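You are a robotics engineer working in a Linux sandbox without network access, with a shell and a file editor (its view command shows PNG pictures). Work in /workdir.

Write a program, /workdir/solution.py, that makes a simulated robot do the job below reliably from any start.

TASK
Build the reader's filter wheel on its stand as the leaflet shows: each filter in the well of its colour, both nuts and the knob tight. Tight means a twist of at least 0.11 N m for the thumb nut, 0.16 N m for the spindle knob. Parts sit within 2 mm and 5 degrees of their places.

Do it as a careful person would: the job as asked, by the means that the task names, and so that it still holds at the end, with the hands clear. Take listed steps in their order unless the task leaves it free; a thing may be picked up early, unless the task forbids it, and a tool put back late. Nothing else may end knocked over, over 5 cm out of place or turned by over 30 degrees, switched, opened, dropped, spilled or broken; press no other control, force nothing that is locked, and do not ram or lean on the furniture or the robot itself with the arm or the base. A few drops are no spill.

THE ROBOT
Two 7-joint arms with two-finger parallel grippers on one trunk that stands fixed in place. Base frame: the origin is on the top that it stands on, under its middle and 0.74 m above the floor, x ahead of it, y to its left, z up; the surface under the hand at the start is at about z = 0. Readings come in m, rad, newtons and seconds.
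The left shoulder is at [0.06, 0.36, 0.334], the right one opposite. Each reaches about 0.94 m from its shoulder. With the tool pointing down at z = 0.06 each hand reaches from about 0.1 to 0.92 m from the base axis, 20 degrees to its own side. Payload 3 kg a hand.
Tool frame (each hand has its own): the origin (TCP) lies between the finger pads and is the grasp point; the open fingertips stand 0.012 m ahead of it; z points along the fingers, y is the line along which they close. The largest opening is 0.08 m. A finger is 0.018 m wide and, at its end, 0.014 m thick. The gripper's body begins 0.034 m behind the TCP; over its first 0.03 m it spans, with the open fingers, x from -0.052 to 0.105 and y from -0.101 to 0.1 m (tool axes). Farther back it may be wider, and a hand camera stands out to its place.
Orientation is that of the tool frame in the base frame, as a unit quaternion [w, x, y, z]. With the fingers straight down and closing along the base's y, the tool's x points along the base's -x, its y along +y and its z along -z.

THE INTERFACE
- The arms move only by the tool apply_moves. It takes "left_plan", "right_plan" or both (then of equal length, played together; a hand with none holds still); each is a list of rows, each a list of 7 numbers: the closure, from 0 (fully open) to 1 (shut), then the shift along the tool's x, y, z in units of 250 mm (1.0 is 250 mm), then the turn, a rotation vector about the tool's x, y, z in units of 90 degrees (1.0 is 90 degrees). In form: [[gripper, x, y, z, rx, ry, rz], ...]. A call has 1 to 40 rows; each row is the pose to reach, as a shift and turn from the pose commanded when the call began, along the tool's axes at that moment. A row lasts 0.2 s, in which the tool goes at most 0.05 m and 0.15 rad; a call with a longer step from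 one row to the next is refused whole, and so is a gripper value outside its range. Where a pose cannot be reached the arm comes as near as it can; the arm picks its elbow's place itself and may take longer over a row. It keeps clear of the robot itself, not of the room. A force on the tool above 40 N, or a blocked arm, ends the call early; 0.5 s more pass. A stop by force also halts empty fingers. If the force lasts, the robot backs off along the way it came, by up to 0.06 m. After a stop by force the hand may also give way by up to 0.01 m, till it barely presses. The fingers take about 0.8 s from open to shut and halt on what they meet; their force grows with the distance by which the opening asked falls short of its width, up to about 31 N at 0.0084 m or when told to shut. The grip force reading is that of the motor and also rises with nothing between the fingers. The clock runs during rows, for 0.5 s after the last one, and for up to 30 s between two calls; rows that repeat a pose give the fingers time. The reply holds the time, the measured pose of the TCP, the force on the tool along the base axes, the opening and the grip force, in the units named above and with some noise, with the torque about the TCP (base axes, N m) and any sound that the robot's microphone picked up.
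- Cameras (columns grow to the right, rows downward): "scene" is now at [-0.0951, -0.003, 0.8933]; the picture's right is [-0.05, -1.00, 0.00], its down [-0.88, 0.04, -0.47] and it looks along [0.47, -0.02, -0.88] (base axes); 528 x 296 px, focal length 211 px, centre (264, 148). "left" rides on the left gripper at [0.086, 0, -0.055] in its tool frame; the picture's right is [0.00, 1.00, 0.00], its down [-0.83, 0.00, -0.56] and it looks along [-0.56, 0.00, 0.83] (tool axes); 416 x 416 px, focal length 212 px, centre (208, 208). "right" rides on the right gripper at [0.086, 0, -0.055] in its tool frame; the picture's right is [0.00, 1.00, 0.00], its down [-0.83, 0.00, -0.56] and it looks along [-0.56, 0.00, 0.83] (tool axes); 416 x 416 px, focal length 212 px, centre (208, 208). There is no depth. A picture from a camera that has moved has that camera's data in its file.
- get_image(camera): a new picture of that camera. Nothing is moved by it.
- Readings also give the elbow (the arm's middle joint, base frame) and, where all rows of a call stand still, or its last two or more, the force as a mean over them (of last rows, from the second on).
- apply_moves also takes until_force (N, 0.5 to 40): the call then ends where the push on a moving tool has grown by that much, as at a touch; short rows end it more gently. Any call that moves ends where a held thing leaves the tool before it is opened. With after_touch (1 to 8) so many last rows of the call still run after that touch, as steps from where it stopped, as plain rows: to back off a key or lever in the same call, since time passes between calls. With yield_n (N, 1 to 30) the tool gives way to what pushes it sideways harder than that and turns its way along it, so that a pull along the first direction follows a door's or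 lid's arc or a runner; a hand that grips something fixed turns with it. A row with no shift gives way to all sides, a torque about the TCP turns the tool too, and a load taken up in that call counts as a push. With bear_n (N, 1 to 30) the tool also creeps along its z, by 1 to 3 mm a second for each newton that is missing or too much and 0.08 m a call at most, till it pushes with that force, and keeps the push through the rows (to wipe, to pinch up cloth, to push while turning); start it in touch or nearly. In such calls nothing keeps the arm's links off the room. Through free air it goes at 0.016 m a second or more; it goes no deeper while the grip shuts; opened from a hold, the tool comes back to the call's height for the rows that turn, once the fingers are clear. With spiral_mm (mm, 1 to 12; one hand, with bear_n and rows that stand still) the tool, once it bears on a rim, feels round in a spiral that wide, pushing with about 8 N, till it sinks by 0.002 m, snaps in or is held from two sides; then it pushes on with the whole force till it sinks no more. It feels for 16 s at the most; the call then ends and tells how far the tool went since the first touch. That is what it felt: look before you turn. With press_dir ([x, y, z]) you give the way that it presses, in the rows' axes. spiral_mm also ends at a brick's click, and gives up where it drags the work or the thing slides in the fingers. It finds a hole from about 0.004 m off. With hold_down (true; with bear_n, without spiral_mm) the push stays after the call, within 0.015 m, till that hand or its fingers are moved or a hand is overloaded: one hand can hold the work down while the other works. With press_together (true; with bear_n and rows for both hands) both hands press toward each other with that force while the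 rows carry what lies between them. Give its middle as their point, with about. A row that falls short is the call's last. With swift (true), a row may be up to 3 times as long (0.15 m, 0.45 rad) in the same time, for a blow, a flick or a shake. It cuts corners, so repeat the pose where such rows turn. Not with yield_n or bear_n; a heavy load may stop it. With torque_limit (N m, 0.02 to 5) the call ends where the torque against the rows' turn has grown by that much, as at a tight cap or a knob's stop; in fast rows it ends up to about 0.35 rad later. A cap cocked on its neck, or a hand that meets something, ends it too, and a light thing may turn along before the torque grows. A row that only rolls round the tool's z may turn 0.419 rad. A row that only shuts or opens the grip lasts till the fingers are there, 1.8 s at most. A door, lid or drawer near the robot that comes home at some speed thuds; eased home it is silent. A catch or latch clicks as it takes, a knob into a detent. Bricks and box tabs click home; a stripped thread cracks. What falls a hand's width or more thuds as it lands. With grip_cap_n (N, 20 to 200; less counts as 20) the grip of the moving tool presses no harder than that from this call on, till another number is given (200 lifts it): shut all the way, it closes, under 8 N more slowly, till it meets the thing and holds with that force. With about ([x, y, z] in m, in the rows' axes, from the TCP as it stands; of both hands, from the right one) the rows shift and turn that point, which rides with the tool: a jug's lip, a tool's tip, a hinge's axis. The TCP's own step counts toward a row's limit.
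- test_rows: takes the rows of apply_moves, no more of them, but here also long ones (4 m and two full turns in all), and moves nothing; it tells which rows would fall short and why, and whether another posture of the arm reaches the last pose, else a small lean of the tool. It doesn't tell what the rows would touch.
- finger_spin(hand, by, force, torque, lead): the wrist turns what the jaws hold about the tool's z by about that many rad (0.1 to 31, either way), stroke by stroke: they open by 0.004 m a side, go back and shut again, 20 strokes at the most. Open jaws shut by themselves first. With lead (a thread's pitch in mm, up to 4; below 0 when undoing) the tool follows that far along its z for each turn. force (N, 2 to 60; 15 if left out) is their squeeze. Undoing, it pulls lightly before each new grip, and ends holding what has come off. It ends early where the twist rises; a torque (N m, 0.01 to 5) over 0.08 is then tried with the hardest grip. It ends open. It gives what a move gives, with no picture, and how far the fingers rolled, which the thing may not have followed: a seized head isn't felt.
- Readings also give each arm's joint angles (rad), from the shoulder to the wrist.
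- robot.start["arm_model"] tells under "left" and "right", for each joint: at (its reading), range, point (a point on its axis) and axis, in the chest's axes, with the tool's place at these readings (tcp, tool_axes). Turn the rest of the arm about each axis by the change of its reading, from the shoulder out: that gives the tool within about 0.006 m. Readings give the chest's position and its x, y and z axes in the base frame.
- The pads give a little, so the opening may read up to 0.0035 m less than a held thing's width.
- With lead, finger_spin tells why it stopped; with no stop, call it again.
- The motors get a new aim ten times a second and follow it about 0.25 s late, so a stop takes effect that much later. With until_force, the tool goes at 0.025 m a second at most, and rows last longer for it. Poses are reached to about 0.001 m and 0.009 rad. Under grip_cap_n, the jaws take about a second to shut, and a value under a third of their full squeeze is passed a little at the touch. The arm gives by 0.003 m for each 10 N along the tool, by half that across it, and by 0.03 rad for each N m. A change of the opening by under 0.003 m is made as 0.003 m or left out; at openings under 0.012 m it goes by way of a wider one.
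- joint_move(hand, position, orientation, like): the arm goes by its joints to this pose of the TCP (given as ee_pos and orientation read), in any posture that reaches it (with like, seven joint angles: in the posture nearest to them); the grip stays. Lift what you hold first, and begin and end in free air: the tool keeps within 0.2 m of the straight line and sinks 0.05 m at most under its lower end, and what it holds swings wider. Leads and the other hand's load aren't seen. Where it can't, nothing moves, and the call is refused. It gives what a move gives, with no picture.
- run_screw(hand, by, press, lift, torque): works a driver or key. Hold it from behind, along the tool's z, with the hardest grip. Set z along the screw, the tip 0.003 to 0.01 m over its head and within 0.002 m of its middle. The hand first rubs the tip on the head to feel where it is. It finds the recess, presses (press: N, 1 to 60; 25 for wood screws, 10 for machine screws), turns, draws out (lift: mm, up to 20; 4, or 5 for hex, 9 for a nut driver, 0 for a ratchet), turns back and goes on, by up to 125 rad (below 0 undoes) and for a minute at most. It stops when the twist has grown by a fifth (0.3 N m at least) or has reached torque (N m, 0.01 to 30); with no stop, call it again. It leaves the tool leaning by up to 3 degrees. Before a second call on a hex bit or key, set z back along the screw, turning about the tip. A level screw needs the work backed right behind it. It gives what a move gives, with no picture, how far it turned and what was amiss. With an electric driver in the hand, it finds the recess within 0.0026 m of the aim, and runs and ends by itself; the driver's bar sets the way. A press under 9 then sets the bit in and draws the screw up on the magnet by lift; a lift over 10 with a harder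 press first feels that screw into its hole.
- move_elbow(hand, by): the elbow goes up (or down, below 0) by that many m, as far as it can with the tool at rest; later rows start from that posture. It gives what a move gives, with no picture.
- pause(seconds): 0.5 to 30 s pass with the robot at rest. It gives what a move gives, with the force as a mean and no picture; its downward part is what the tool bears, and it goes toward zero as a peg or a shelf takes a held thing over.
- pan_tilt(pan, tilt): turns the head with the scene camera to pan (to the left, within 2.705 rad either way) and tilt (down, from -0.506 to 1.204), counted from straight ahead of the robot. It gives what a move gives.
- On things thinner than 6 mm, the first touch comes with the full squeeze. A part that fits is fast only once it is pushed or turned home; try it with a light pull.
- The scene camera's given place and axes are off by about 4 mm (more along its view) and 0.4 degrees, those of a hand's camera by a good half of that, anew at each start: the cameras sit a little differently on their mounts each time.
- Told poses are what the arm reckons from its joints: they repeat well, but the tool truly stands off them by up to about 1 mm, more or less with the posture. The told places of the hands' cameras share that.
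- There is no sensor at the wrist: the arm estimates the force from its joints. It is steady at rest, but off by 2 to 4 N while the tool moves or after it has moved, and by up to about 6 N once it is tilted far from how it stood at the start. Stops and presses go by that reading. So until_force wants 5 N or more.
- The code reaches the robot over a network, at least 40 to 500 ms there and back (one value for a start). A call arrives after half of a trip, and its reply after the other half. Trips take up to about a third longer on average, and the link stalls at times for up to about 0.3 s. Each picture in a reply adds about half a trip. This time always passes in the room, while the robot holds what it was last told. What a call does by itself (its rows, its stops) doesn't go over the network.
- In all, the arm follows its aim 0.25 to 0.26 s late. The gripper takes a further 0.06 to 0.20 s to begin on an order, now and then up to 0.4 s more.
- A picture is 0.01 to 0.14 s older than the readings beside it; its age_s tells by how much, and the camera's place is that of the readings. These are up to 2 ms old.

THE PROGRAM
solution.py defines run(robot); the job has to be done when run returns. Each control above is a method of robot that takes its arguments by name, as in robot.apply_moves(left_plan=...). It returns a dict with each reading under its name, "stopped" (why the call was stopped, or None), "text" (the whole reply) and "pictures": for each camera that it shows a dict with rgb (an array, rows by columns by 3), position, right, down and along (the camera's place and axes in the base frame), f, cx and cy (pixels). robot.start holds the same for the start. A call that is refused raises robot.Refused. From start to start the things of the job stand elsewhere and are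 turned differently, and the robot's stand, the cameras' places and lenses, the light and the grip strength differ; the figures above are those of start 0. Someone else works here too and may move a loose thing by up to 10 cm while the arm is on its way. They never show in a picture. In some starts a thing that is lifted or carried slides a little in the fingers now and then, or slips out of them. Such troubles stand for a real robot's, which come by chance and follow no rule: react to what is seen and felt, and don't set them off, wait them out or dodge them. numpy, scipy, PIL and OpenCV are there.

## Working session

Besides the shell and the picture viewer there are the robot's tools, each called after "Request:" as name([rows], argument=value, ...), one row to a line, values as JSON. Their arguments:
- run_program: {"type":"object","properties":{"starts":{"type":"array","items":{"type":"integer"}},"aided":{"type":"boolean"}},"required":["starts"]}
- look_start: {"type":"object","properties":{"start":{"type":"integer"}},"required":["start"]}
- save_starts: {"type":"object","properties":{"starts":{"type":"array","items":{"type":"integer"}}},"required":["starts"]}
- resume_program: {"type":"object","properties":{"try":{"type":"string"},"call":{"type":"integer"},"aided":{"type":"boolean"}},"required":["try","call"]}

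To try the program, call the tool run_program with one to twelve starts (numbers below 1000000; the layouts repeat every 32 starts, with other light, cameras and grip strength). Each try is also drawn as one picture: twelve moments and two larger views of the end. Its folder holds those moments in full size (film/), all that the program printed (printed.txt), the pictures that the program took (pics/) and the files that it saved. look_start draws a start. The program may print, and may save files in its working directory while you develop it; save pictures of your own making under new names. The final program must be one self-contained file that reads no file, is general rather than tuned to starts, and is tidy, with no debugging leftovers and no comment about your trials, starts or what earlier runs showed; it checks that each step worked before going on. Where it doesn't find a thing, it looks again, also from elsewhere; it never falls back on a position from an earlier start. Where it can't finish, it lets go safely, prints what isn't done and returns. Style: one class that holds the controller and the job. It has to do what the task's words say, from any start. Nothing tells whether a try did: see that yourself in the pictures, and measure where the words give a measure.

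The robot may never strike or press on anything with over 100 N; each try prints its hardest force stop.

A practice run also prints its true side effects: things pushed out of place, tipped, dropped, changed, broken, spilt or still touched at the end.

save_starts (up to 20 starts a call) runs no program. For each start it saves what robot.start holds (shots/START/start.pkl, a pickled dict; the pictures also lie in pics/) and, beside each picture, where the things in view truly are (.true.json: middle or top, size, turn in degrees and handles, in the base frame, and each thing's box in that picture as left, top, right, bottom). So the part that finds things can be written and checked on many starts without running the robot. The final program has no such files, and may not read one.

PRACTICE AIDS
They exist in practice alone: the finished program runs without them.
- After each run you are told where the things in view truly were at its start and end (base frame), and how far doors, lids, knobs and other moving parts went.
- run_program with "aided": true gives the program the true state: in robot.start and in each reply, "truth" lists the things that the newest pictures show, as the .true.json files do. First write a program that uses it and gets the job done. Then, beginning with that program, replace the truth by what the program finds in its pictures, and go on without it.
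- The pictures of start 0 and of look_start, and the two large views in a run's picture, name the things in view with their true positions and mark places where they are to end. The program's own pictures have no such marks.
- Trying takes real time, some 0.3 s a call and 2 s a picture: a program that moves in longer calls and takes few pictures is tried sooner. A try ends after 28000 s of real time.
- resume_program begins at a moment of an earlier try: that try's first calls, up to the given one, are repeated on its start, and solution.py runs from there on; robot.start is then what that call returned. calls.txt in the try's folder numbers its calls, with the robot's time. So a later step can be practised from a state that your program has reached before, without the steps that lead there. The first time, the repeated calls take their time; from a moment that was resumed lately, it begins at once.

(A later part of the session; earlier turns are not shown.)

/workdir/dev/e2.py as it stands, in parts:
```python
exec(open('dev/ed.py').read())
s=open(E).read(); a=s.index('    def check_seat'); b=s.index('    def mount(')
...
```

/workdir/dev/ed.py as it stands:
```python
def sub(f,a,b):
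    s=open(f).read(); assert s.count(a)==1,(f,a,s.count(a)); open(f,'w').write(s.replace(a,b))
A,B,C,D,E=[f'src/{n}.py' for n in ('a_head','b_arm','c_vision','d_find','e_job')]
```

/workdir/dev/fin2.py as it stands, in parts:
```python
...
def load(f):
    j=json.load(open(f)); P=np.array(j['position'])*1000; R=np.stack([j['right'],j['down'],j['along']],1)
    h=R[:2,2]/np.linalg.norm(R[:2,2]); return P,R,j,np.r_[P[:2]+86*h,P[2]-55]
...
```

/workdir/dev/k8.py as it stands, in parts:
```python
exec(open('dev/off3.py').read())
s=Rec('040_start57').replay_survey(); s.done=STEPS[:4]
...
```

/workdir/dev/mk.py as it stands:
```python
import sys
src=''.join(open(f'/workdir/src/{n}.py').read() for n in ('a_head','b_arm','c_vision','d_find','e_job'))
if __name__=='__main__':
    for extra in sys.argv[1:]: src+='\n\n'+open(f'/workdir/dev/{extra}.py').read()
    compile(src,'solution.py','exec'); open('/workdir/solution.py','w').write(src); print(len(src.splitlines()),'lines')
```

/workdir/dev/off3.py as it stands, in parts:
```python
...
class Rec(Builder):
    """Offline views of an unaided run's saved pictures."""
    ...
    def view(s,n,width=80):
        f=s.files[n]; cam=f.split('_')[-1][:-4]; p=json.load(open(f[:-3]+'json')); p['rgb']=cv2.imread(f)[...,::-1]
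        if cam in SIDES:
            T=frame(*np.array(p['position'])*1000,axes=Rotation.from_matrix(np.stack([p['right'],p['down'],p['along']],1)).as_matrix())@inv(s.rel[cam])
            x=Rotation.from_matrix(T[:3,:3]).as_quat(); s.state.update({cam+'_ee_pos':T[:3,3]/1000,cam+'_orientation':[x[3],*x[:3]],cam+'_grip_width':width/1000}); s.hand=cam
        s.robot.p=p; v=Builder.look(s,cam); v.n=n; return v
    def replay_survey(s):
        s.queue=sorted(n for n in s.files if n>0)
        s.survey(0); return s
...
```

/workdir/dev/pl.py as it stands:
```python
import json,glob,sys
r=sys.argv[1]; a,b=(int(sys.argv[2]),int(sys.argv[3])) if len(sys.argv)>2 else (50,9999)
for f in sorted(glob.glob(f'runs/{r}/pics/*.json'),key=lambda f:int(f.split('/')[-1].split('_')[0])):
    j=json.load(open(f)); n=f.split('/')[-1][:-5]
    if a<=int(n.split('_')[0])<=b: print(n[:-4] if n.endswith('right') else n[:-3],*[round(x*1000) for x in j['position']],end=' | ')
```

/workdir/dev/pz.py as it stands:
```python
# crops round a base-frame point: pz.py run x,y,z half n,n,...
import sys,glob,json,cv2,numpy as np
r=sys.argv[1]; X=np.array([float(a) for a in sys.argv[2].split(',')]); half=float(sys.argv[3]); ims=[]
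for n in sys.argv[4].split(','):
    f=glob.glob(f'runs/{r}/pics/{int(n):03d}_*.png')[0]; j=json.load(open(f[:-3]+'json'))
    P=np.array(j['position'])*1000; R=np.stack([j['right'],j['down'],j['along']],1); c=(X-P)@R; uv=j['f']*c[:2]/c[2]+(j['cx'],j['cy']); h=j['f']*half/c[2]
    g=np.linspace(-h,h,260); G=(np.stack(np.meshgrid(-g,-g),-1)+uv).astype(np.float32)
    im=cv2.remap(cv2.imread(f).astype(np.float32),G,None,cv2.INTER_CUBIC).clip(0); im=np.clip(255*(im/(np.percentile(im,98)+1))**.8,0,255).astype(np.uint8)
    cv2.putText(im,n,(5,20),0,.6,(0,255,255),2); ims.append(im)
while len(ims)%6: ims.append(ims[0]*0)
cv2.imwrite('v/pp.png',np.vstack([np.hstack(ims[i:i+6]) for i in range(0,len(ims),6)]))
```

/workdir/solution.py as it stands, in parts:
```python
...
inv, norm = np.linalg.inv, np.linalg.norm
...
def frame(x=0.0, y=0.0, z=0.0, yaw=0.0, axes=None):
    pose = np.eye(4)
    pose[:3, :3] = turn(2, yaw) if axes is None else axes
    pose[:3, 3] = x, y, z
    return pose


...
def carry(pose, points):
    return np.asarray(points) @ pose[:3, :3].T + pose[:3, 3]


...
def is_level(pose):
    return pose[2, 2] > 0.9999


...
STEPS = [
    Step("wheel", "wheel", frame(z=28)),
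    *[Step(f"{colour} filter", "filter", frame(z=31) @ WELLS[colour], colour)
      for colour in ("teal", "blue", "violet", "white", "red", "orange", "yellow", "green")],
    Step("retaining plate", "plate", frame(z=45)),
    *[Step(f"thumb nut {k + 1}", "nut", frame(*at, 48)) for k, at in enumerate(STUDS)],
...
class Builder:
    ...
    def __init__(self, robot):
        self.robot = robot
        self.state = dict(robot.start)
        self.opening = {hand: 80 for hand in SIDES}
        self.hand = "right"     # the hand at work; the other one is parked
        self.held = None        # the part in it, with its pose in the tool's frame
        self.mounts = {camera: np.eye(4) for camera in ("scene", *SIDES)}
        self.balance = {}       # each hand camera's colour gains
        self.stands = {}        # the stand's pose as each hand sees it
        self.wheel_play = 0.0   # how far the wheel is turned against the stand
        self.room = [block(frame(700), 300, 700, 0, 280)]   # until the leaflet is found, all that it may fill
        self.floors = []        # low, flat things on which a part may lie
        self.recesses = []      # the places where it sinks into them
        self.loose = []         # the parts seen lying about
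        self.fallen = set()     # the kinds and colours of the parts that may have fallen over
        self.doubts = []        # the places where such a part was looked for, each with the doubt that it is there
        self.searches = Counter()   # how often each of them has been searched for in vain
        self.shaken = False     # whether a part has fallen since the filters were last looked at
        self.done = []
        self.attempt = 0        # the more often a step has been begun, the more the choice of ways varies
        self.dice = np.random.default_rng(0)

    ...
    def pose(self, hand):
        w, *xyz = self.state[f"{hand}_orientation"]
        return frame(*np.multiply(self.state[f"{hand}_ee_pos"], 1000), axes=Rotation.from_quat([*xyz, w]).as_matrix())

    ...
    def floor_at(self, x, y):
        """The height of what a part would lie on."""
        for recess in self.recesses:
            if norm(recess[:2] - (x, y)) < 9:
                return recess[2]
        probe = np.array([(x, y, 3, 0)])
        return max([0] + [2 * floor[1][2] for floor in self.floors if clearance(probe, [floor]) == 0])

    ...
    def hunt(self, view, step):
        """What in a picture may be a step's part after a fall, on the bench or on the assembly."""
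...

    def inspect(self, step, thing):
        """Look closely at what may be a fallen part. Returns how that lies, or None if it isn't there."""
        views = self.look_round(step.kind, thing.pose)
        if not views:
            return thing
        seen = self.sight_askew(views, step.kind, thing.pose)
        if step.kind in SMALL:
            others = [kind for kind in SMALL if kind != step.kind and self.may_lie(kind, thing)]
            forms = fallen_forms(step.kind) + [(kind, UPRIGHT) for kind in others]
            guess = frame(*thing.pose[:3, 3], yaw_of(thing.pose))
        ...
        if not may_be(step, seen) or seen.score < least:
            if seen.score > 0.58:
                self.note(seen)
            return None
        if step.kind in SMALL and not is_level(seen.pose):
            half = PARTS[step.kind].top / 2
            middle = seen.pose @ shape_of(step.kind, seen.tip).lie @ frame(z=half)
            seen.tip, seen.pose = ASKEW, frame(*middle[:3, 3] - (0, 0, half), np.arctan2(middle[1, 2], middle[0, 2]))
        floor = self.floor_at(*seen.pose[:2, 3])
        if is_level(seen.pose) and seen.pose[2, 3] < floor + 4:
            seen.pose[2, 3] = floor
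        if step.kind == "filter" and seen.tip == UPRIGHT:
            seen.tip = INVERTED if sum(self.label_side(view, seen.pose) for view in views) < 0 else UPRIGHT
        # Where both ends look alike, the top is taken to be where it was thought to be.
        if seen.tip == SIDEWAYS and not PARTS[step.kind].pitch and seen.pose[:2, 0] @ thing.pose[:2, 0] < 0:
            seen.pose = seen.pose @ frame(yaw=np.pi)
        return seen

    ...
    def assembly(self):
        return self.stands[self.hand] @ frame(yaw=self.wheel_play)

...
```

Request:
run_program(starts=[85,86,88,89,96,99,101,104,107,115])

```text
start 85: the program ran to its end; ended at 700 s after 402 calls; force stops 0; side effects: none; picture: runs/043_start85/film.png
truly, at the start (base frame, m): filter wheel middle [0.287, 0.198, 0.017], turned -89.0 degrees; optical filter middle [0.432, -0.226, 0.007], turned -103.0 degrees; optical filter middle [0.157, 0.104, 0.007], turned 147.0 degrees; optical filter middle [0.483, -0.202, 0.007], turned -99.0 degrees; optical filter middle [0.468, -0.405, 0.007], turned 31.0 degrees; optical filter middle [0.462, -0.115, 0.007], turned -99.0 degrees; retaining plate middle [0.415, 0.381, 0.008], turned 178.0 degrees; drive pulley middle [0.339, -0.406, 0.007], turned 46.0 degrees; thumb nut middle [0.48, 0.005, 0.007], turned 2.0 degrees; thumb nut middle [0.432, 0.116, 0.007], turned -153.0 degrees; spindle knob middle [0.603, -0.268, 0.01], turned -166.0 degrees; leaflet middle [0.634, -0.005, 0.133], turned -90.0 degrees; filter holder middle [0.305, -0.23, 0.004], turned -90.0 degrees
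truly, at the end (base frame, m): filter wheel middle [0.33, -0.005, 0.045], turned -90.0 degrees; optical filter middle [0.282, 0.015, 0.038], turned -164.0 degrees; optical filter middle [0.31, 0.043, 0.038], turned -95.0 degrees; optical filter middle [0.351, 0.043, 0.038], turned 34.0 degrees; optical filter middle [0.378, 0.014, 0.038], turned 95.0 degrees; optical filter middle [0.378, -0.026, 0.038], turned 134.0 degrees; optical filter middle [0.35, -0.053, 0.038], turned 160.0 degrees; optical filter middle [0.31, -0.053, 0.038], turned 54.0 degrees; retaining plate middle [0.33, -0.006, 0.053], turned 90.0 degrees; drive pulley middle [0.33, -0.005, 0.069], turned 61.0 degrees; thumb nut middle [0.33, 0.058, 0.055], turned -74.0 degrees; thumb nut middle [0.33, -0.068, 0.055], turned 162.0 degrees; spindle knob middle [0.33, -0.005, 0.086], turned -83.0 degrees; filter holder middle [0.305, -0.23, 0.004], turned -90.0 degrees
white filter: it has to be taken again with an upright hand; trying again.
drive pulley: it has to be taken again with an upright hand; trying again.
spindle knob: it has to be taken again with an upright hand; trying again.
The filter wheel is built.

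start 86: the program ran to its end; ended at 983 s after 461 calls; force stops 0; side effects: none; picture: runs/043_start86/film.png
truly, at the start (base frame, m): filter wheel middle [0.427, 0.243, 0.017], turned 177.0 degrees; optical filter middle [0.443, -0.04, 0.007], turned -6.0 degrees; optical filter middle [0.122, -0.167, 0.007], turned 67.0 degrees; optical filter middle [0.322, -0.318, 0.007], turned -148.0 degrees; optical filter middle [0.459, 0.102, 0.007], turned 141.0 degrees; optical filter middle [0.419, -0.287, 0.007], turned 110.0 degrees; optical filter middle [0.299, -0.369, 0.007], turned 7.0 degrees; optical filter middle [0.628, -0.24, 0.007], turned 8.0 degrees; optical filter middle [0.49, -0.109, 0.007], turned 156.0 degrees; retaining plate middle [0.429, 0.509, 0.008], turned -1.0 degrees; drive pulley middle [0.148, -0.077, 0.007], turned 0.0 degrees; thumb nut middle [0.484, -0.003, 0.007], turned 106.0 degrees; spindle knob middle [0.565, -0.237, 0.01], turned -7.0 degrees; leaflet middle [0.628, 0.049, 0.133], turned -89.0 degrees; filter holder middle [0.305, -0.18, 0.004], turned -90.0 degrees
truly, at the end (base frame, m): filter wheel middle [0.33, 0.045, 0.045], turned -90.0 degrees; optical filter middle [0.282, 0.065, 0.038], turned -89.0 degrees; optical filter middle [0.31, 0.093, 0.038], turned 44.0 degrees; optical filter middle [0.35, 0.093, 0.038], turned -50.0 degrees; optical filter middle [0.378, 0.065, 0.038], turned 132.0 degrees; optical filter middle [0.378, 0.025, 0.038], turned 91.0 degrees; optical filter middle [0.35, -0.003, 0.038], turned 90.0 degrees; optical filter middle [0.31, -0.003, 0.038], turned 91.0 degrees; optical filter middle [0.282, 0.025, 0.038], turned -167.0 degrees; retaining plate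 middle [0.33, 0.045, 0.053], turned -90.0 degrees; drive pulley middle [0.33, 0.045, 0.069], turned 45.0 degrees; thumb nut middle [0.33, 0.108, 0.055], turned -167.0 degrees; thumb nut middle [0.221, -0.117, 0.007], turned 72.0 degrees; spindle knob middle [0.33, 0.045, 0.086], turned 71.0 degrees; filter holder middle [0.305, -0.18, 0.004], turned -90.0 degrees
blue filter: it has to be taken again with an upright hand; trying again.
orange filter: it has to be taken again with an upright hand; trying again.
yellow filter: it has to be taken again with an upright hand; trying again.
thumb nut 1: it slipped out of the fingers; trying again.
The filter wheel is built.

start 88: the program ran to its end; ended at 1989 s after 926 calls; force stops 4, the hardest at 40 N; side effects: none; picture: runs/043_start88/film.png
truly, at the start (base frame, m): filter wheel middle [0.271, 0.206, 0.017], turned -93.0 degrees; optical filter middle [0.422, -0.305, 0.007], turned -153.0 degrees; optical filter middle [0.315, -0.337, 0.007], turned -173.0 degrees; optical filter middle [0.328, -0.147, 0.007], turned -57.0 degrees; optical filter middle [0.384, -0.363, 0.007], turned 163.0 degrees; optical filter middle [0.15, -0.076, 0.007], turned 135.0 degrees; optical filter middle [0.175, -0.018, 0.007], turned -24.0 degrees; optical filter middle [0.119, 0.001, 0.007], turned -36.0 degrees; optical filter middle [0.187, -0.402, 0.007], turned 36.0 degrees; retaining plate middle [0.391, 0.414, 0.008], turned 42.0 degrees; drive pulley middle [0.455, -0.226, 0.007], turned 81.0 degrees; spindle knob middle [0.393, -0.096, 0.01], turned 178.0 degrees; leaflet middle [0.544, 0.074, 0.133], turned -95.0 degrees
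truly, at the end (base frame, m): filter wheel middle [0.28, -0.005, 0.045], turned -91.0 degrees; optical filter middle [0.232, 0.016, 0.038], turned -117.0 degrees; optical filter middle [0.261, 0.043, 0.038], turned -21.0 degrees; optical filter middle [0.301, 0.042, 0.038], turned -119.0 degrees; optical filter middle [0.328, 0.014, 0.038], turned -145.0 degrees; optical filter middle [0.327, -0.026, 0.038], turned -113.0 degrees; optical filter middle [0.299, -0.054, 0.038], turned -20.0 degrees; optical filter middle [0.259, -0.053, 0.038], turned -180.0 degrees; optical filter middle [0.231, -0.024, 0.038], turned -77.0 degrees; retaining plate middle [0.28, -0.005, 0.053], turned -91.0 degrees; drive pulley middle [0.28, -0.005, 0.069], turned 79.0 degrees; spindle knob middle [0.28, -0.005, 0.086], turned -151.0 degrees; leaflet middle [0.544, 0.074, 0.133], turned -95.0 degrees; filter holder middle [0.255, -0.23, 0.004], turned -90.0 degrees
violet filter: it has to be taken again with an upright hand; trying again.
violet filter: it slipped out of the fingers; trying again.
violet filter: it has to be taken again with an upright hand; trying again.
violet filter: stopped in row 4 (left hand): the force on the tool passed its limit at 40 N (the readings are from after the stop); the commanded pose is now the measured one; trying again.
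violet filter: stopped in row 4 (left hand): the force on the tool passed its limit at 40 N (the readings are from after the stop); the commanded pose is now the measured one; trying again.
violet filter: stopped in row 4 (left hand): the force on the tool passed its limit at 40 N (the readings are from after the stop); the commanded pose is now the measured one; trying again.
violet filter: the violet filter is nowhere to be seen; trying again.
violet filter: stopped in row 4 (left hand): the force on the tool passed its limit at 40 N (the readings are from after the stop); the commanded pose is now the measured one; trying again.
violet filter: it has to be taken again with an upright hand; trying again.
violet filter: it has to be taken again with an upright hand; trying again.
violet filter: it has to be taken again with an upright hand; trying again.
red filter: it has to be taken again with an upright hand; trying again.
red filter: it slipped out of the fingers; trying again.
orange filter: it has to be taken again with an upright hand; trying again.
thumb nut 1: it has to be taken again with an upright hand; trying again.
thumb nut 2: it has to be taken again with an upright hand; trying again.
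The filter wheel is built.

start 89: the program ran to its end; ended at 709 s after 381 calls; force stops 0; side effects: none; picture: runs/043_start89/film.png
truly, at the start (base frame, m): filter wheel middle [0.396, 0.35, 0.017], turned 112.0 degrees; optical filter middle [0.12, -0.23, 0.007], turned -29.0 degrees; optical filter middle [0.391, 0.014, 0.007], turned 115.0 degrees; optical filter middle [0.509, -0.1, 0.007], turned 78.0 degrees; optical filter middle [0.416, -0.172, 0.007], turned -24.0 degrees; retaining plate middle [0.411, 0.603, 0.008], turned 133.0 degrees; drive pulley middle [0.311, -0.216, 0.007], turned 99.0 degrees; thumb nut middle [0.47, 0.142, 0.007], turned 174.0 degrees; spindle knob middle [0.59, -0.205, 0.01], turned 173.0 degrees; leaflet middle [0.622, 0.168, 0.133], turned -88.0 degrees; filter holder middle [0.305, -0.08, 0.004], turned -90.0 degrees
truly, at the end (base frame, m): filter wheel middle [0.33, 0.145, 0.045], turned -91.0 degrees; optical filter middle [0.282, 0.165, 0.038], turned 158.0 degrees; optical filter middle [0.311, 0.193, 0.038], turned 135.0 degrees; optical filter middle [0.351, 0.192, 0.038], turned 62.0 degrees; optical filter middle [0.378, 0.164, 0.038], turned 145.0 degrees; optical filter middle [0.378, 0.124, 0.038], turned -147.0 degrees; optical filter middle [0.349, 0.097, 0.038], turned 109.0 degrees; optical filter middle [0.31, 0.097, 0.038], turned -9.0 degrees; optical filter middle [0.282, 0.126, 0.038], turned 26.0 degrees; retaining plate middle [0.33, 0.145, 0.053], turned -90.0 degrees; drive pulley middle [0.33, 0.145, 0.069], turned 58.0 degrees; thumb nut middle [0.331, 0.208, 0.055], turned -25.0 degrees; thumb nut middle [0.329, 0.082, 0.055], turned 175.0 degrees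; spindle knob middle [0.33, 0.145, 0.086], turned 179.0 degrees; leaflet middle [0.622, 0.168, 0.133], turned -88.0 degrees
white filter: it has to be taken again with an upright hand; trying again.
The filter wheel is built.

start 96: the program ran to its end; ended at 769 s after 441 calls; force stops 0; side effects: none; picture: runs/043_start96/film.png
truly, at the start (base frame, m): filter wheel middle [0.262, 0.15, 0.017], turned 157.0 degrees; optical filter middle [0.423, -0.268, 0.007], turned -132.0 degrees; optical filter middle [0.453, -0.189, 0.007], turned 47.0 degrees; optical filter middle [0.429, -0.36, 0.007], turned 171.0 degrees; optical filter middle [0.461, -0.093, 0.007], turned -24.0 degrees; retaining plate middle [0.535, 0.355, 0.008], turned 68.0 degrees; drive pulley middle [0.548, -0.372, 0.007], turned -92.0 degrees; thumb nut middle [0.469, -0.003, 0.007], turned -77.0 degrees; spindle knob middle [0.414, -0.476, 0.01], turned -120.0 degrees; leaflet middle [0.617, -0.042, 0.133], turned -88.0 degrees; filter holder middle [0.305, -0.28, 0.004], turned -90.0 degrees
truly, at the end (base frame, m): filter wheel middle [0.33, -0.055, 0.045], turned -91.0 degrees; optical filter middle [0.283, -0.035, 0.038], turned 158.0 degrees; optical filter middle [0.311, -0.007, 0.038], turned -66.0 degrees; optical filter middle [0.351, -0.008, 0.038], turned 8.0 degrees; optical filter middle [0.378, -0.036, 0.038], turned 68.0 degrees; optical filter middle [0.378, -0.076, 0.038], turned 28.0 degrees; optical filter middle [0.349, -0.104, 0.038], turned -178.0 degrees; optical filter middle [0.31, -0.103, 0.038], turned 139.0 degrees; optical filter middle [0.282, -0.074, 0.038], turned 25.0 degrees; retaining plate middle [0.33, -0.055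, 0.053], turned -91.0 degrees; drive pulley middle [0.33, -0.055, 0.069], turned -146.0 degrees; thumb nut middle [0.331, 0.008, 0.055], turned -27.0 degrees; thumb nut middle [0.329, -0.118, 0.055], turned -109.0 degrees; spindle knob middle [0.33, -0.055, 0.086], turned 7.0 degrees; filter holder middle [0.305, -0.28, 0.004], turned -90.0 degrees
blue filter: it is not where it was; trying again.
blue filter: it has to be taken again with an upright hand; trying again.
orange filter: it has to be taken again with an upright hand; trying again.
green filter: it has to be taken again with an upright hand; trying again.
drive pulley: it slipped out of the fingers; trying again.
The filter wheel is built.

start 99: the program ran to its end; ended at 705 s after 371 calls; force stops 0; side effects: none; picture: runs/043_start99/film.png
truly, at the start (base frame, m): filter wheel middle [0.137, 0.195, 0.017], turned 135.0 degrees; optical filter middle [0.211, -0.029, 0.007], turned 5.0 degrees; optical filter middle [0.462, -0.125, 0.007], turned -73.0 degrees; optical filter middle [0.132, -0.164, 0.007], turned 11.0 degrees; optical filter middle [0.394, -0.317, 0.007], turned 8.0 degrees; optical filter middle [0.147, 0.019, 0.007], turned -154.0 degrees; optical filter middle [0.4, -0.126, 0.007], turned -49.0 degrees; optical filter middle [0.458, 0.022, 0.007], turned -17.0 degrees; optical filter middle [0.411, 0.21, 0.007], turned -121.0 degrees; retaining plate middle [0.43, 0.456, 0.008], turned 31.0 degrees; drive pulley middle [0.214, -0.335, 0.007], turned -74.0 degrees; thumb nut middle [0.325, 0.195, 0.007], turned -168.0 degrees; spindle knob middle [0.463, -0.301, 0.01], turned -120.0 degrees; leaflet middle [0.615, 0.04, 0.133], turned -90.0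 degrees
truly, at the end (base frame, m): filter wheel middle [0.33, 0.045, 0.045], turned -90.0 degrees; optical filter middle [0.282, 0.065, 0.038], turned -3.0 degrees; optical filter middle [0.311, 0.093, 0.038], turned 175.0 degrees; optical filter middle [0.35, 0.093, 0.038], turned 94.0 degrees; optical filter middle [0.378, 0.065, 0.038], turned 103.0 degrees; optical filter middle [0.378, 0.025, 0.038], turned -156.0 degrees; optical filter middle [0.35, -0.003, 0.038], turned -42.0 degrees; optical filter middle [0.31, -0.003, 0.038], turned -26.0 degrees; optical filter middle [0.283, 0.025, 0.038], turned -98.0 degrees; retaining plate middle [0.33, 0.045, 0.053], turned -90.0 degrees; drive pulley middle [0.33, 0.045, 0.069], turned -89.0 degrees; thumb nut middle [0.33, -0.018, 0.055], turned 156.0 degrees; thumb nut middle [0.33, 0.108, 0.055], turned 163.0 degrees; spindle knob middle [0.33, 0.045, 0.086], turned -89.0 degrees; filter holder middle [0.305, -0.18, 0.004], turned -90.0 degrees
drive pulley: it has to be taken again with an upright hand; trying again.
The filter wheel is built.

start 101: the program ran to its end; ended at 864 s after 467 calls; force stops 0; side effects: none; picture: runs/043_start101/film.png
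truly, at the start (base frame, m): filter wheel middle [0.315, 0.283, 0.017], turned 165.0 degrees; optical filter middle [0.407, -0.162, 0.007], turned 109.0 degrees; optical filter middle [0.431, -0.287, 0.007], turned -60.0 degrees; optical filter middle [0.102, -0.131, 0.007], turned 153.0 degrees; optical filter middle [0.016, -0.122, 0.007], turned 4.0 degrees; optical filter middle [0.105, -0.234, 0.007], turned 134.0 degrees; optical filter middle [0.292, -0.251, 0.007], turned 166.0 degrees; optical filter middle [0.369, 0.033, 0.007], turned 117.0 degrees; retaining plate middle [0.223, 0.555, 0.008], turned 8.0 degrees; drive pulley middle [0.365, -0.235, 0.007], turned -80.0 degrees; spindle knob middle [0.347, -0.118, 0.01], turned -17.0 degrees; leaflet middle [0.534, 0.095, 0.133], turned -90.0 degrees
truly, at the end (base frame, m): filter wheel middle [0.23, 0.095, 0.045], turned -91.0 degrees; optical filter middle [0.182, 0.115, 0.038], turned 115.0 degrees; optical filter middle [0.211, 0.143, 0.038], turned 38.0 degrees; optical filter middle [0.251, 0.143, 0.038], turned -95.0 degrees; optical filter middle [0.278, 0.114, 0.038], turned 149.0 degrees; optical filter middle [0.278, 0.074, 0.038], turned 86.0 degrees; optical filter middle [0.249, 0.047, 0.038], turned 172.0 degrees; optical filter middle [0.21, 0.047, 0.038], turned 129.0 degrees; optical filter middle [0.182, 0.076, 0.038], turned -178.0 degrees; retaining plate middle [0.231, 0.095, 0.053], turned -91.0 degrees; drive pulley middle [0.23, 0.095, 0.069], turned 55.0 degrees; thumb nut middle [0.231, 0.158, 0.055], turned 113.0 degrees; thumb nut middle [0.229, 0.032, 0.055], turned 28.0 degrees; spindle knob middle [0.23, 0.095, 0.086], turned -2.0 degrees; leaflet middle [0.534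, 0.095, 0.133], turned -90.0 degrees
wheel: it has to be taken again with an upright hand; trying again.
blue filter: the hand does not get it to its seat; trying again.
yellow filter: it has to be taken again with an upright hand; trying again.
green filter: it has to be taken again with an upright hand; trying again.
retaining plate: it has to be taken again with an upright hand; trying again.
thumb nut 2: the fingers met something; trying again.
thumb nut 2: the fingers met something; trying again.
thumb nut 2: it has to be taken again with an upright hand; trying again.
The filter wheel is built.

start 104: the program ran to its end; ended at 800 s after 439 calls; force stops 0; side effects: none; picture: runs/043_start104/film.png
truly, at the start (base frame, m): filter wheel middle [0.227, 0.296, 0.017], turned -136.0 degrees; optical filter middle [0.403, 0.186, 0.007], turned 170.0 degrees; optical filter middle [0.407, -0.109, 0.007], turned 48.0 degrees; optical filter middle [0.587, -0.222, 0.007], turned 119.0 degrees; optical filter middle [0.482, 0.087, 0.007], turned 123.0 degrees; optical filter middle [0.401, -0.301, 0.007], turned -5.0 degrees; retaining plate middle [0.58, 0.398, 0.008], turned 70.0 degrees; drive pulley middle [0.437, -0.185, 0.007], turned -41.0 degrees; thumb nut middle [0.473, -0.028, 0.007], turned -132.0 degrees; spindle knob middle [0.14, 0.009, 0.01], turned -137.0 degrees; leaflet middle [0.634, 0.045, 0.133], turned -90.0 degrees; filter holder middle [0.305, -0.18, 0.004], turned -90.0 degrees
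truly, at the end (base frame, m): filter wheel middle [0.33, 0.045, 0.045], turned -91.0 degrees; optical filter middle [0.283, 0.066, 0.038], turned 159.0 degrees; optical filter middle [0.311, 0.093, 0.038], turned 97.0 degrees; optical filter middle [0.351, 0.092, 0.038], turned -116.0 degrees; optical filter middle [0.379, 0.064, 0.038], turned 144.0 degrees; optical filter middle [0.378, 0.024, 0.038], turned -21.0 degrees; optical filter middle [0.349, -0.003, 0.038], turned 35.0 degrees; optical filter middle [0.31, -0.003, 0.038], turned -52.0 degrees; optical filter middle [0.282, 0.026, 0.038], turned 136.0 degrees; retaining plate middle [0.331, 0.045, 0.053], turned 89.0 degrees; drive pulley middle [0.33, 0.045, 0.069], turned 63.0 degrees; thumb nut middle [0.329, -0.018, 0.055], turned -178.0 degrees; thumb nut middle [0.331, 0.108, 0.055], turned 39.0 degrees; spindle knob middle [0.33, 0.045, 0.086], turned -102.0 degrees; filter holder middle [0.305, -0.18, 0.004], turned -90.0 degrees
wheel: it has to be taken again with an upright hand; trying again.
blue filter: it has to be taken again with an upright hand; trying again.
orange filter: it has to be taken again with an upright hand; trying again.
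thumb nut 2: it has to be taken again with an upright hand; trying again.
The filter wheel is built.

start 107: the program ran to its end; ended at 737 s after 377 calls; force stops 0; side effects: none; picture: runs/043_start107/film.png
truly, at the start (base frame, m): filter wheel middle [0.356, 0.25, 0.017], turned 90.0 degrees; optical filter middle [0.126, 0.035, 0.007], turned -54.0 degrees; optical filter middle [0.311, -0.374, 0.007], turned -23.0 degrees; optical filter middle [0.437, -0.02, 0.007], turned -45.0 degrees; optical filter middle [0.114, -0.067, 0.007], turned 120.0 degrees; optical filter middle [0.444, -0.239, 0.007], turned -132.0 degrees; optical filter middle [0.131, -0.189, 0.007], turned -47.0 degrees; optical filter middle [0.206, 0.033, 0.007], turned -12.0 degrees; optical filter middle [0.444, -0.176, 0.007], turned 107.0 degrees; retaining plate middle [0.413, 0.439, 0.008], turned 102.0 degrees; drive pulley middle [0.568, -0.198, 0.007], turned -150.0 degrees; thumb nut middle [0.402, -0.111, 0.007], turned 35.0 degrees; spindle knob middle [0.41, -0.356, 0.01], turned -16.0 degrees; leaflet middle [0.595, 0.077, 0.133], turned -84.0 degrees; filter holder middle [0.305, -0.18, 0.004], turned -90.0 degrees
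truly, at the end (base frame, m): filter wheel middle [0.33, 0.045, 0.045], turned -90.0 degrees; optical filter middle [0.283, 0.065, 0.038], turned 178.0 degrees; optical filter middle [0.311, 0.093, 0.038], turned 91.0 degrees; optical filter middle [0.35, 0.092, 0.038], turned -36.0 degrees; optical filter middle [0.378, 0.064, 0.038], turned 127.0 degrees; optical filter middle [0.378, 0.024, 0.038], turned -96.0 degrees; optical filter middle [0.35, -0.004, 0.038], turned -85.0 degrees; optical filter middle [0.31, -0.003, 0.038], turned -49.0 degrees; optical filter middle [0.282, 0.025, 0.038], turned 131.0 degrees; retaining plate middle [0.33, 0.044, 0.053], turned 89.0 degrees; drive pulley middle [0.33, 0.045, 0.069], turned -150.0 degrees; thumb nut middle [0.331, 0.108, 0.055], turned 80.0 degrees; thumb nut middle [0.33, -0.018, 0.055], turned 77.0 degrees; spindle knob middle [0.33, 0.045, 0.086], turned 78.0 degrees; filter holder middle [0.305, -0.18, 0.004], turned -90.0 degrees; leaflet middle [0.595, 0.077, 0.133], turned -84.0 degrees
violet filter: it has to be taken again with an upright hand; trying again.
The filter wheel is built.

start 115: the program ran to its end; ended at 688 s after 373 calls; force stops 0; side effects: none; picture: runs/043_start115/film.png
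truly, at the start (base frame, m): filter wheel middle [0.213, 0.203, 0.017], turned 110.0 degrees; optical filter middle [0.168, -0.278, 0.007], turned 28.0 degrees; retaining plate middle [0.4, 0.414, 0.008], turned -45.0 degrees; drive pulley middle [0.496, -0.158, 0.007], turned 171.0 degrees; thumb nut middle [0.455, 0.071, 0.007], turned -152.0 degrees; spindle knob middle [0.465, -0.006, 0.01], turned -37.0 degrees; leaflet middle [0.634, 0.045, 0.133], turned -90.0 degrees
truly, at the end (base frame, m): filter wheel middle [0.33, 0.045, 0.045], turned -91.0 degrees; optical filter middle [0.282, 0.065, 0.038], turned 67.0 degrees; optical filter middle [0.31, 0.093, 0.038], turned 127.0 degrees; optical filter middle [0.351, 0.093, 0.038], turned 18.0 degrees; optical filter middle [0.378, 0.064, 0.038], turned 117.0 degrees; optical filter middle [0.377, 0.024, 0.038], turned 136.0 degrees; optical filter middle [0.349, -0.003, 0.038], turned 5.0 degrees; optical filter middle [0.309, -0.003, 0.038], turned -161.0 degrees; retaining plate middle [0.33, 0.045, 0.053], turned -91.0 degrees; drive pulley middle [0.33, 0.045, 0.069], turned -175.0 degrees; thumb nut middle [0.329, -0.018, 0.055], turned -137.0 degrees; thumb nut middle [0.331, 0.108, 0.055], turned -141.0 degrees; spindle knob middle [0.33, 0.045, 0.086], turned -50.0 degrees; filter holder middle [0.305, -0.18, 0.004], turned -90.0 degrees
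violet filter: it has to be taken again with an upright hand; trying again.
The filter wheel is built.
```

```bash
cd /workdir; python3 dev/fin2.py 043 2>&1 | tail -3; cp v/pp.png v/fin043.png; grep -n finger_spin runs/043_start86/calls.txt | tr '\n' ';'; echo; grep -n finger_spin runs/043_start88/calls.txt | tr '\n' ';'; echo; python3 dev/pl.py 043_start86 290 480
```

```text
336:336 504.6 s finger_spin;337:337 515.8 s finger_spin;372:372 629.3 s finger_spin;373:373 701.5 s finger_spin;374:374 745.7 s finger_spin;398:398 835.2 s finger_spin;399:399 846.6 s finger_spin;456:456 966.4 s finger_spin;457:457 978.4 s finger_spin;
811:811 1681.8 s finger_spin;812:812 1693.3 s finger_spin;864:864 1829.5 s finger_spin;865:865 1840.7 s finger_spin;919:919 1971.6 s finger_spin;920:920 1983.9 s finger_spin;
290_l 348 490 184 | 292_l 349 489 96 | 294_l 349 489 72 | 301_l 308 128 141 | 306_l 309 129 184 | 309_l 307 -127 184 | 311_l 308 -127 95 | 313_l 307 -128 71 | 320_l 401 -2 90 | 326_r 438 -88 96 | 331_r 561 -44 124 | 337_r 509 42 159 | 343_r 398 -4 185 | 345_r 398 -3 94 | 347_r 398 -2 70 | 353_r 308 -103 137 | 381_r 265 -78 183 | 383_r 265 -77 274 | 387_r 231 -50 138 | 392_r 348 -84 138 | 397_r 381 32 138 | 404_l 267 67 138 | 408_l 244 -19 184 | 410_l 246 -18 143 | 412_l 246 -18 120 | 425_l 258 67 138 | 449_l 338 196 183 | 452_l 236 -77 185 | 454_l 236 -75 92 | 456_l 237 -76 68 | 463_l 395 109 162 | 468_l 393 107 184 | 472_r 504 -298 183 | 474_r 504 -297 96 | 476_r 504 -297 71 | 
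```

Request:
save_starts(starts=[86])

```text
shots/86: start.pkl, pics/000_scene.true.json, pics/000_right.true.json, pics/000_left.true.json
```

View /workdir/v/fin043.png

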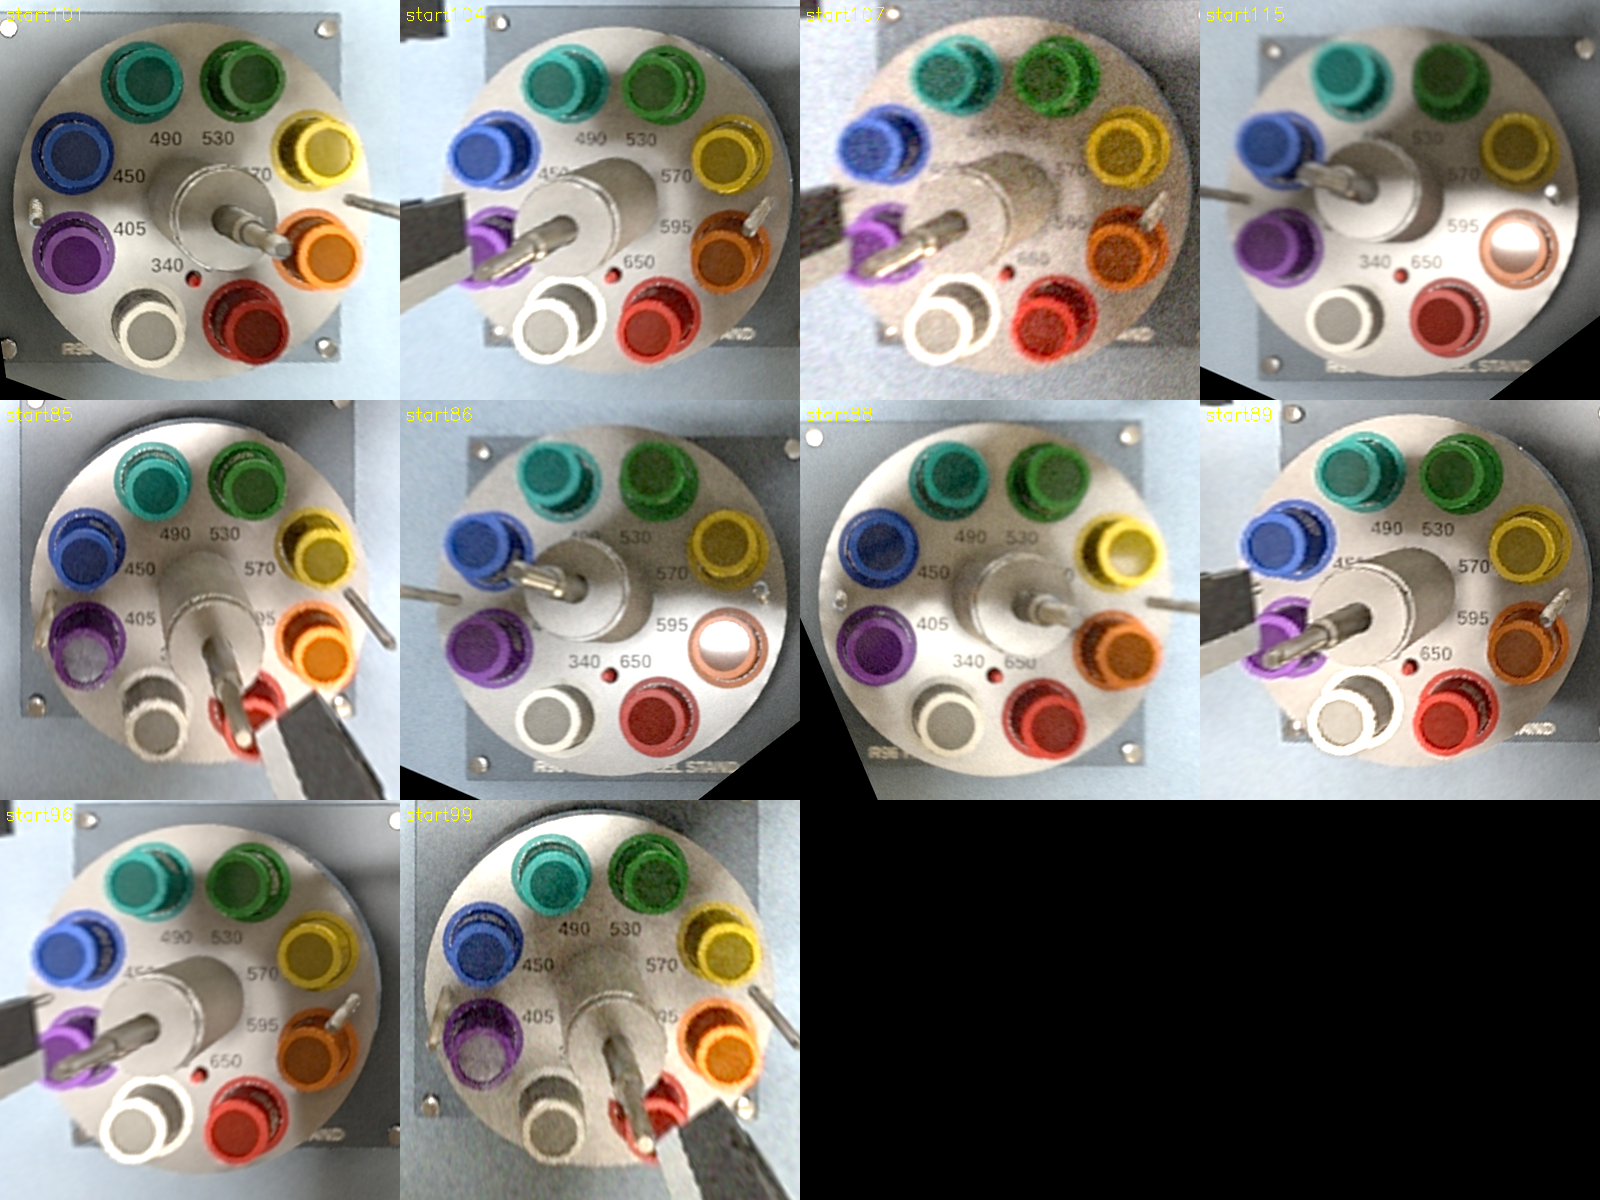

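```bash
cd /workdir; cat > dev/k9.py <<'EOF'
exec(open('dev/off3.py').read())
s=Rec('043_start86'); s.__dict__.update(pickle.load(open('/tmp/m86.pkl','rb'))) if len(sys.argv)>1 else s.replay_survey()
pickle.dump({k:getattr(s,k) for k in ('mounts','balance','stands','room','floors','recesses','loose')},open('/tmp/m86.pkl','wb'))
s.done=STEPS[:11]; step=STEPS[11]; s.loose=[t for t in s.loose if t.kind in('pulley','knob')]
L=s.hunt(s.view(383),step); print([(t.tip,t.pose[:3,3].round(),round(float(t.score),2)) for t in L])
V=[s.view(n,60) for n in (387,392,397,404)]; s.look_round=lambda *a:V
for t in L+[SimpleNamespace(kind='nut',tip=0,pose=frame(325,-10,48),trust=.5)]:
    u=s.inspect(step,t); print(t.pose[:3,3].round(),'->',u and (u.tip,u.pose[:3,3].round(1),round(float(u.score),2)))
s.done=STEPS[:10]; u=s.inspect(STEPS[10],t); print('not done yet ->',u and (u.tip,u.pose[:3,3].round(1)))
EOF
python3 dev/k9.py; cat > /tmp/e.py <<'EOF'
exec(open('dev/ed.py').read())
sub(D,'''        floor = self.floor_at(*seen.pose[:2, 3])
        if is_level(seen.pose) and seen.pose[2, 3] < floor + 4:
''','''        if self.is_fitted(seen):
            return None
        floor = self.floor_at(*seen.pose[:2, 3])
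        if is_level(seen.pose) and seen.pose[2, 3] < floor + 4:
''')
sub(D,'''    def inspect(self, step, thing):
''','''    def is_fitted(self, thing):
        """Whether a sighting is that of a part which an earlier step has put in its seat."""
        return any(norm(carry(self.assembly(), done.seat[:3, 3]) - thing.pose[:3, 3]) < 8
                   for done in self.done if done.kind == thing.kind)

    def inspect(self, step, thing):
''')
EOF
python3 /tmp/e.py; echo NEW; python3 dev/k9.py cached; awk 'length>120' src/*.py; python3 dev/mk.py; diff /tmp/final_043.py solution.py; cp solution.py /tmp/final_044.py; python3 dev/pz.py 043_start88 280,-5,55 90 $(ls runs/043_start88/pics | grep png | awk -F_ '{print $1+0}' | sort -n | tail -6 | paste -sd,)
```

```text
[(0, array([307.,  -9.,  48.]), 0.43), (1, array([354., -22.,   8.]), 0.46)]
[307.  -9.  48.] -> (0, array([328. , -18.6,  48.6]), 0.57)
[354. -22.   8.] -> None
[325. -10.  48.] -> (0, array([328.2, -18.5,  48.6]), 0.57)
not done yet -> (0, array([328.2, -18.5,  48.6]))
NEW
[(0, array([307.,  -9.,  48.]), 0.43), (1, array([354., -22.,   8.]), 0.46)]
[307.  -9.  48.] -> None
[354. -22.   8.] -> None
[325. -10.  48.] -> None
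not done yet -> (0, array([328.2, -18.5,  48.6]))
1453 lines
937a938,942
>     def is_fitted(self, thing):
>         """Whether a sighting is that of a part which an earlier step has put in its seat."""
>         return any(norm(carry(self.assembly(), done.seat[:3, 3]) - thing.pose[:3, 3]) < 8
>                    for done in self.done if done.kind == thing.kind)
> 
962a968,969
>         if self.is_fitted(seen):
>             return None
```

```bash
cd /workdir; cmp solution.py /tmp/final_044.py && echo same; diff /tmp/final_043.py /tmp/final_044.py; python3 -c "import ast;ast.parse(open('solution.py').read())"; wc -l solution.py
```

```text
same
937a938,942
>     def is_fitted(self, thing):
>         """Whether a sighting is that of a part which an earlier step has put in its seat."""
>         return any(norm(carry(self.assembly(), done.seat[:3, 3]) - thing.pose[:3, 3]) < 8
>                    for done in self.done if done.kind == thing.kind)
> 
962a968,969
>         if self.is_fitted(seen):
>             return None
1453 solution.py
```

View /workdir/v/pp.png

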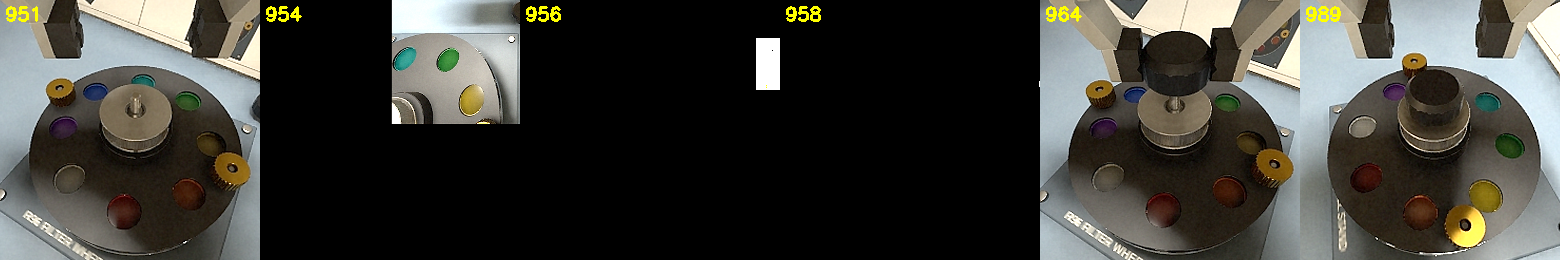

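Request:
run_program(starts=[86], aided=false)

```text
start 86: the program ran to its end; ended at 835 s after 490 calls; force stops 0; side effects: none; picture: runs/045_start86/film.png
truly, at the start (base frame, m): filter wheel middle [0.427, 0.243, 0.017], turned 177.0 degrees; optical filter middle [0.443, -0.04, 0.007], turned -6.0 degrees; optical filter middle [0.122, -0.167, 0.007], turned 67.0 degrees; optical filter middle [0.322, -0.318, 0.007], turned -148.0 degrees; optical filter middle [0.459, 0.102, 0.007], turned 141.0 degrees; optical filter middle [0.419, -0.287, 0.007], turned 110.0 degrees; optical filter middle [0.299, -0.369, 0.007], turned 7.0 degrees; optical filter middle [0.628, -0.24, 0.007], turned 8.0 degrees; optical filter middle [0.49, -0.109, 0.007], turned 156.0 degrees; retaining plate middle [0.429, 0.509, 0.008], turned -1.0 degrees; drive pulley middle [0.148, -0.077, 0.007], turned 0.0 degrees; thumb nut middle [0.484, -0.003, 0.007], turned 106.0 degrees; spindle knob middle [0.565, -0.237, 0.01], turned -7.0 degrees; leaflet middle [0.628, 0.049, 0.133], turned -89.0 degrees; filter holder middle [0.305, -0.18, 0.004], turned -90.0 degrees
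truly, at the end (base frame, m): filter wheel middle [0.33, 0.045, 0.045], turned -91.0 degrees; optical filter middle [0.282, 0.065, 0.038], turned -15.0 degrees; optical filter middle [0.31, 0.093, 0.038], turned -91.0 degrees; optical filter middle [0.35, 0.093, 0.038], turned -51.0 degrees; optical filter middle [0.378, 0.064, 0.038], turned 132.0 degrees; optical filter middle [0.377, 0.025, 0.038], turned -159.0 degrees; optical filter middle [0.349, -0.003, 0.038], turned 71.0 degrees; optical filter middle [0.309, -0.003, 0.038], turned 60.0 degrees; optical filter middle [0.281, 0.026, 0.038], turned 31.0 degrees; retaining plate middle [0.329, 0.045, 0.053], turned -90.0 degrees; drive pulley middle [0.33, 0.045, 0.069], turned 60.0 degrees; thumb nut middle [0.331, 0.108, 0.055], turned 90.0 degrees; thumb nut middle [0.329, -0.018, 0.055], turned 80.0 degrees; spindle knob middle [0.33, 0.045, 0.086], turned 70.0 degrees; filter holder middle [0.305, -0.18, 0.004], turned -90.0 degrees
blue filter: it is not where it was; trying again.
blue filter: it has to be taken again with an upright hand; trying again.
orange filter: it has to be taken again with an upright hand; trying again.
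yellow filter: it has to be taken again with an upright hand; trying again.
yellow filter: it slipped out of the fingers; trying again.
green filter: it slipped out of the fingers; trying again.
The filter wheel is built.
```

```bash
cd /workdir; cmp solution.py /tmp/final_044.py && echo same; cat runs/045_start86/printed.txt; grep -n -i "finger_spin" runs/045_start86/calls.txt | cut -c1-220; ls runs/045_start86/film | tail -4; ls runs/045_start86/pics | tail -4; grep -n -E "open\(|pickle|np\.load|imwrite|truth" solution.py | head
```

```text
same
blue filter: it is not where it was; trying again.
blue filter: it has to be taken again with an upright hand; trying again.
orange filter: it has to be taken again with an upright hand; trying again.
yellow filter: it has to be taken again with an upright hand; trying again.
yellow filter: it slipped out of the fingers; trying again.
green filter: it slipped out of the fingers; trying again.
The filter wheel is built.
391:391 573.6 s finger_spin
392:392 585.1 s finger_spin
426:426 685.2 s finger_spin
427:427 696.7 s finger_spin
485:485 817.4 s finger_spin
486:486 829.5 s finger_spin
08_464s.png
09_574s.png
10_763s.png
11_835s.png
512_right.json
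512_right.png
538_right.json
538_right.png
```

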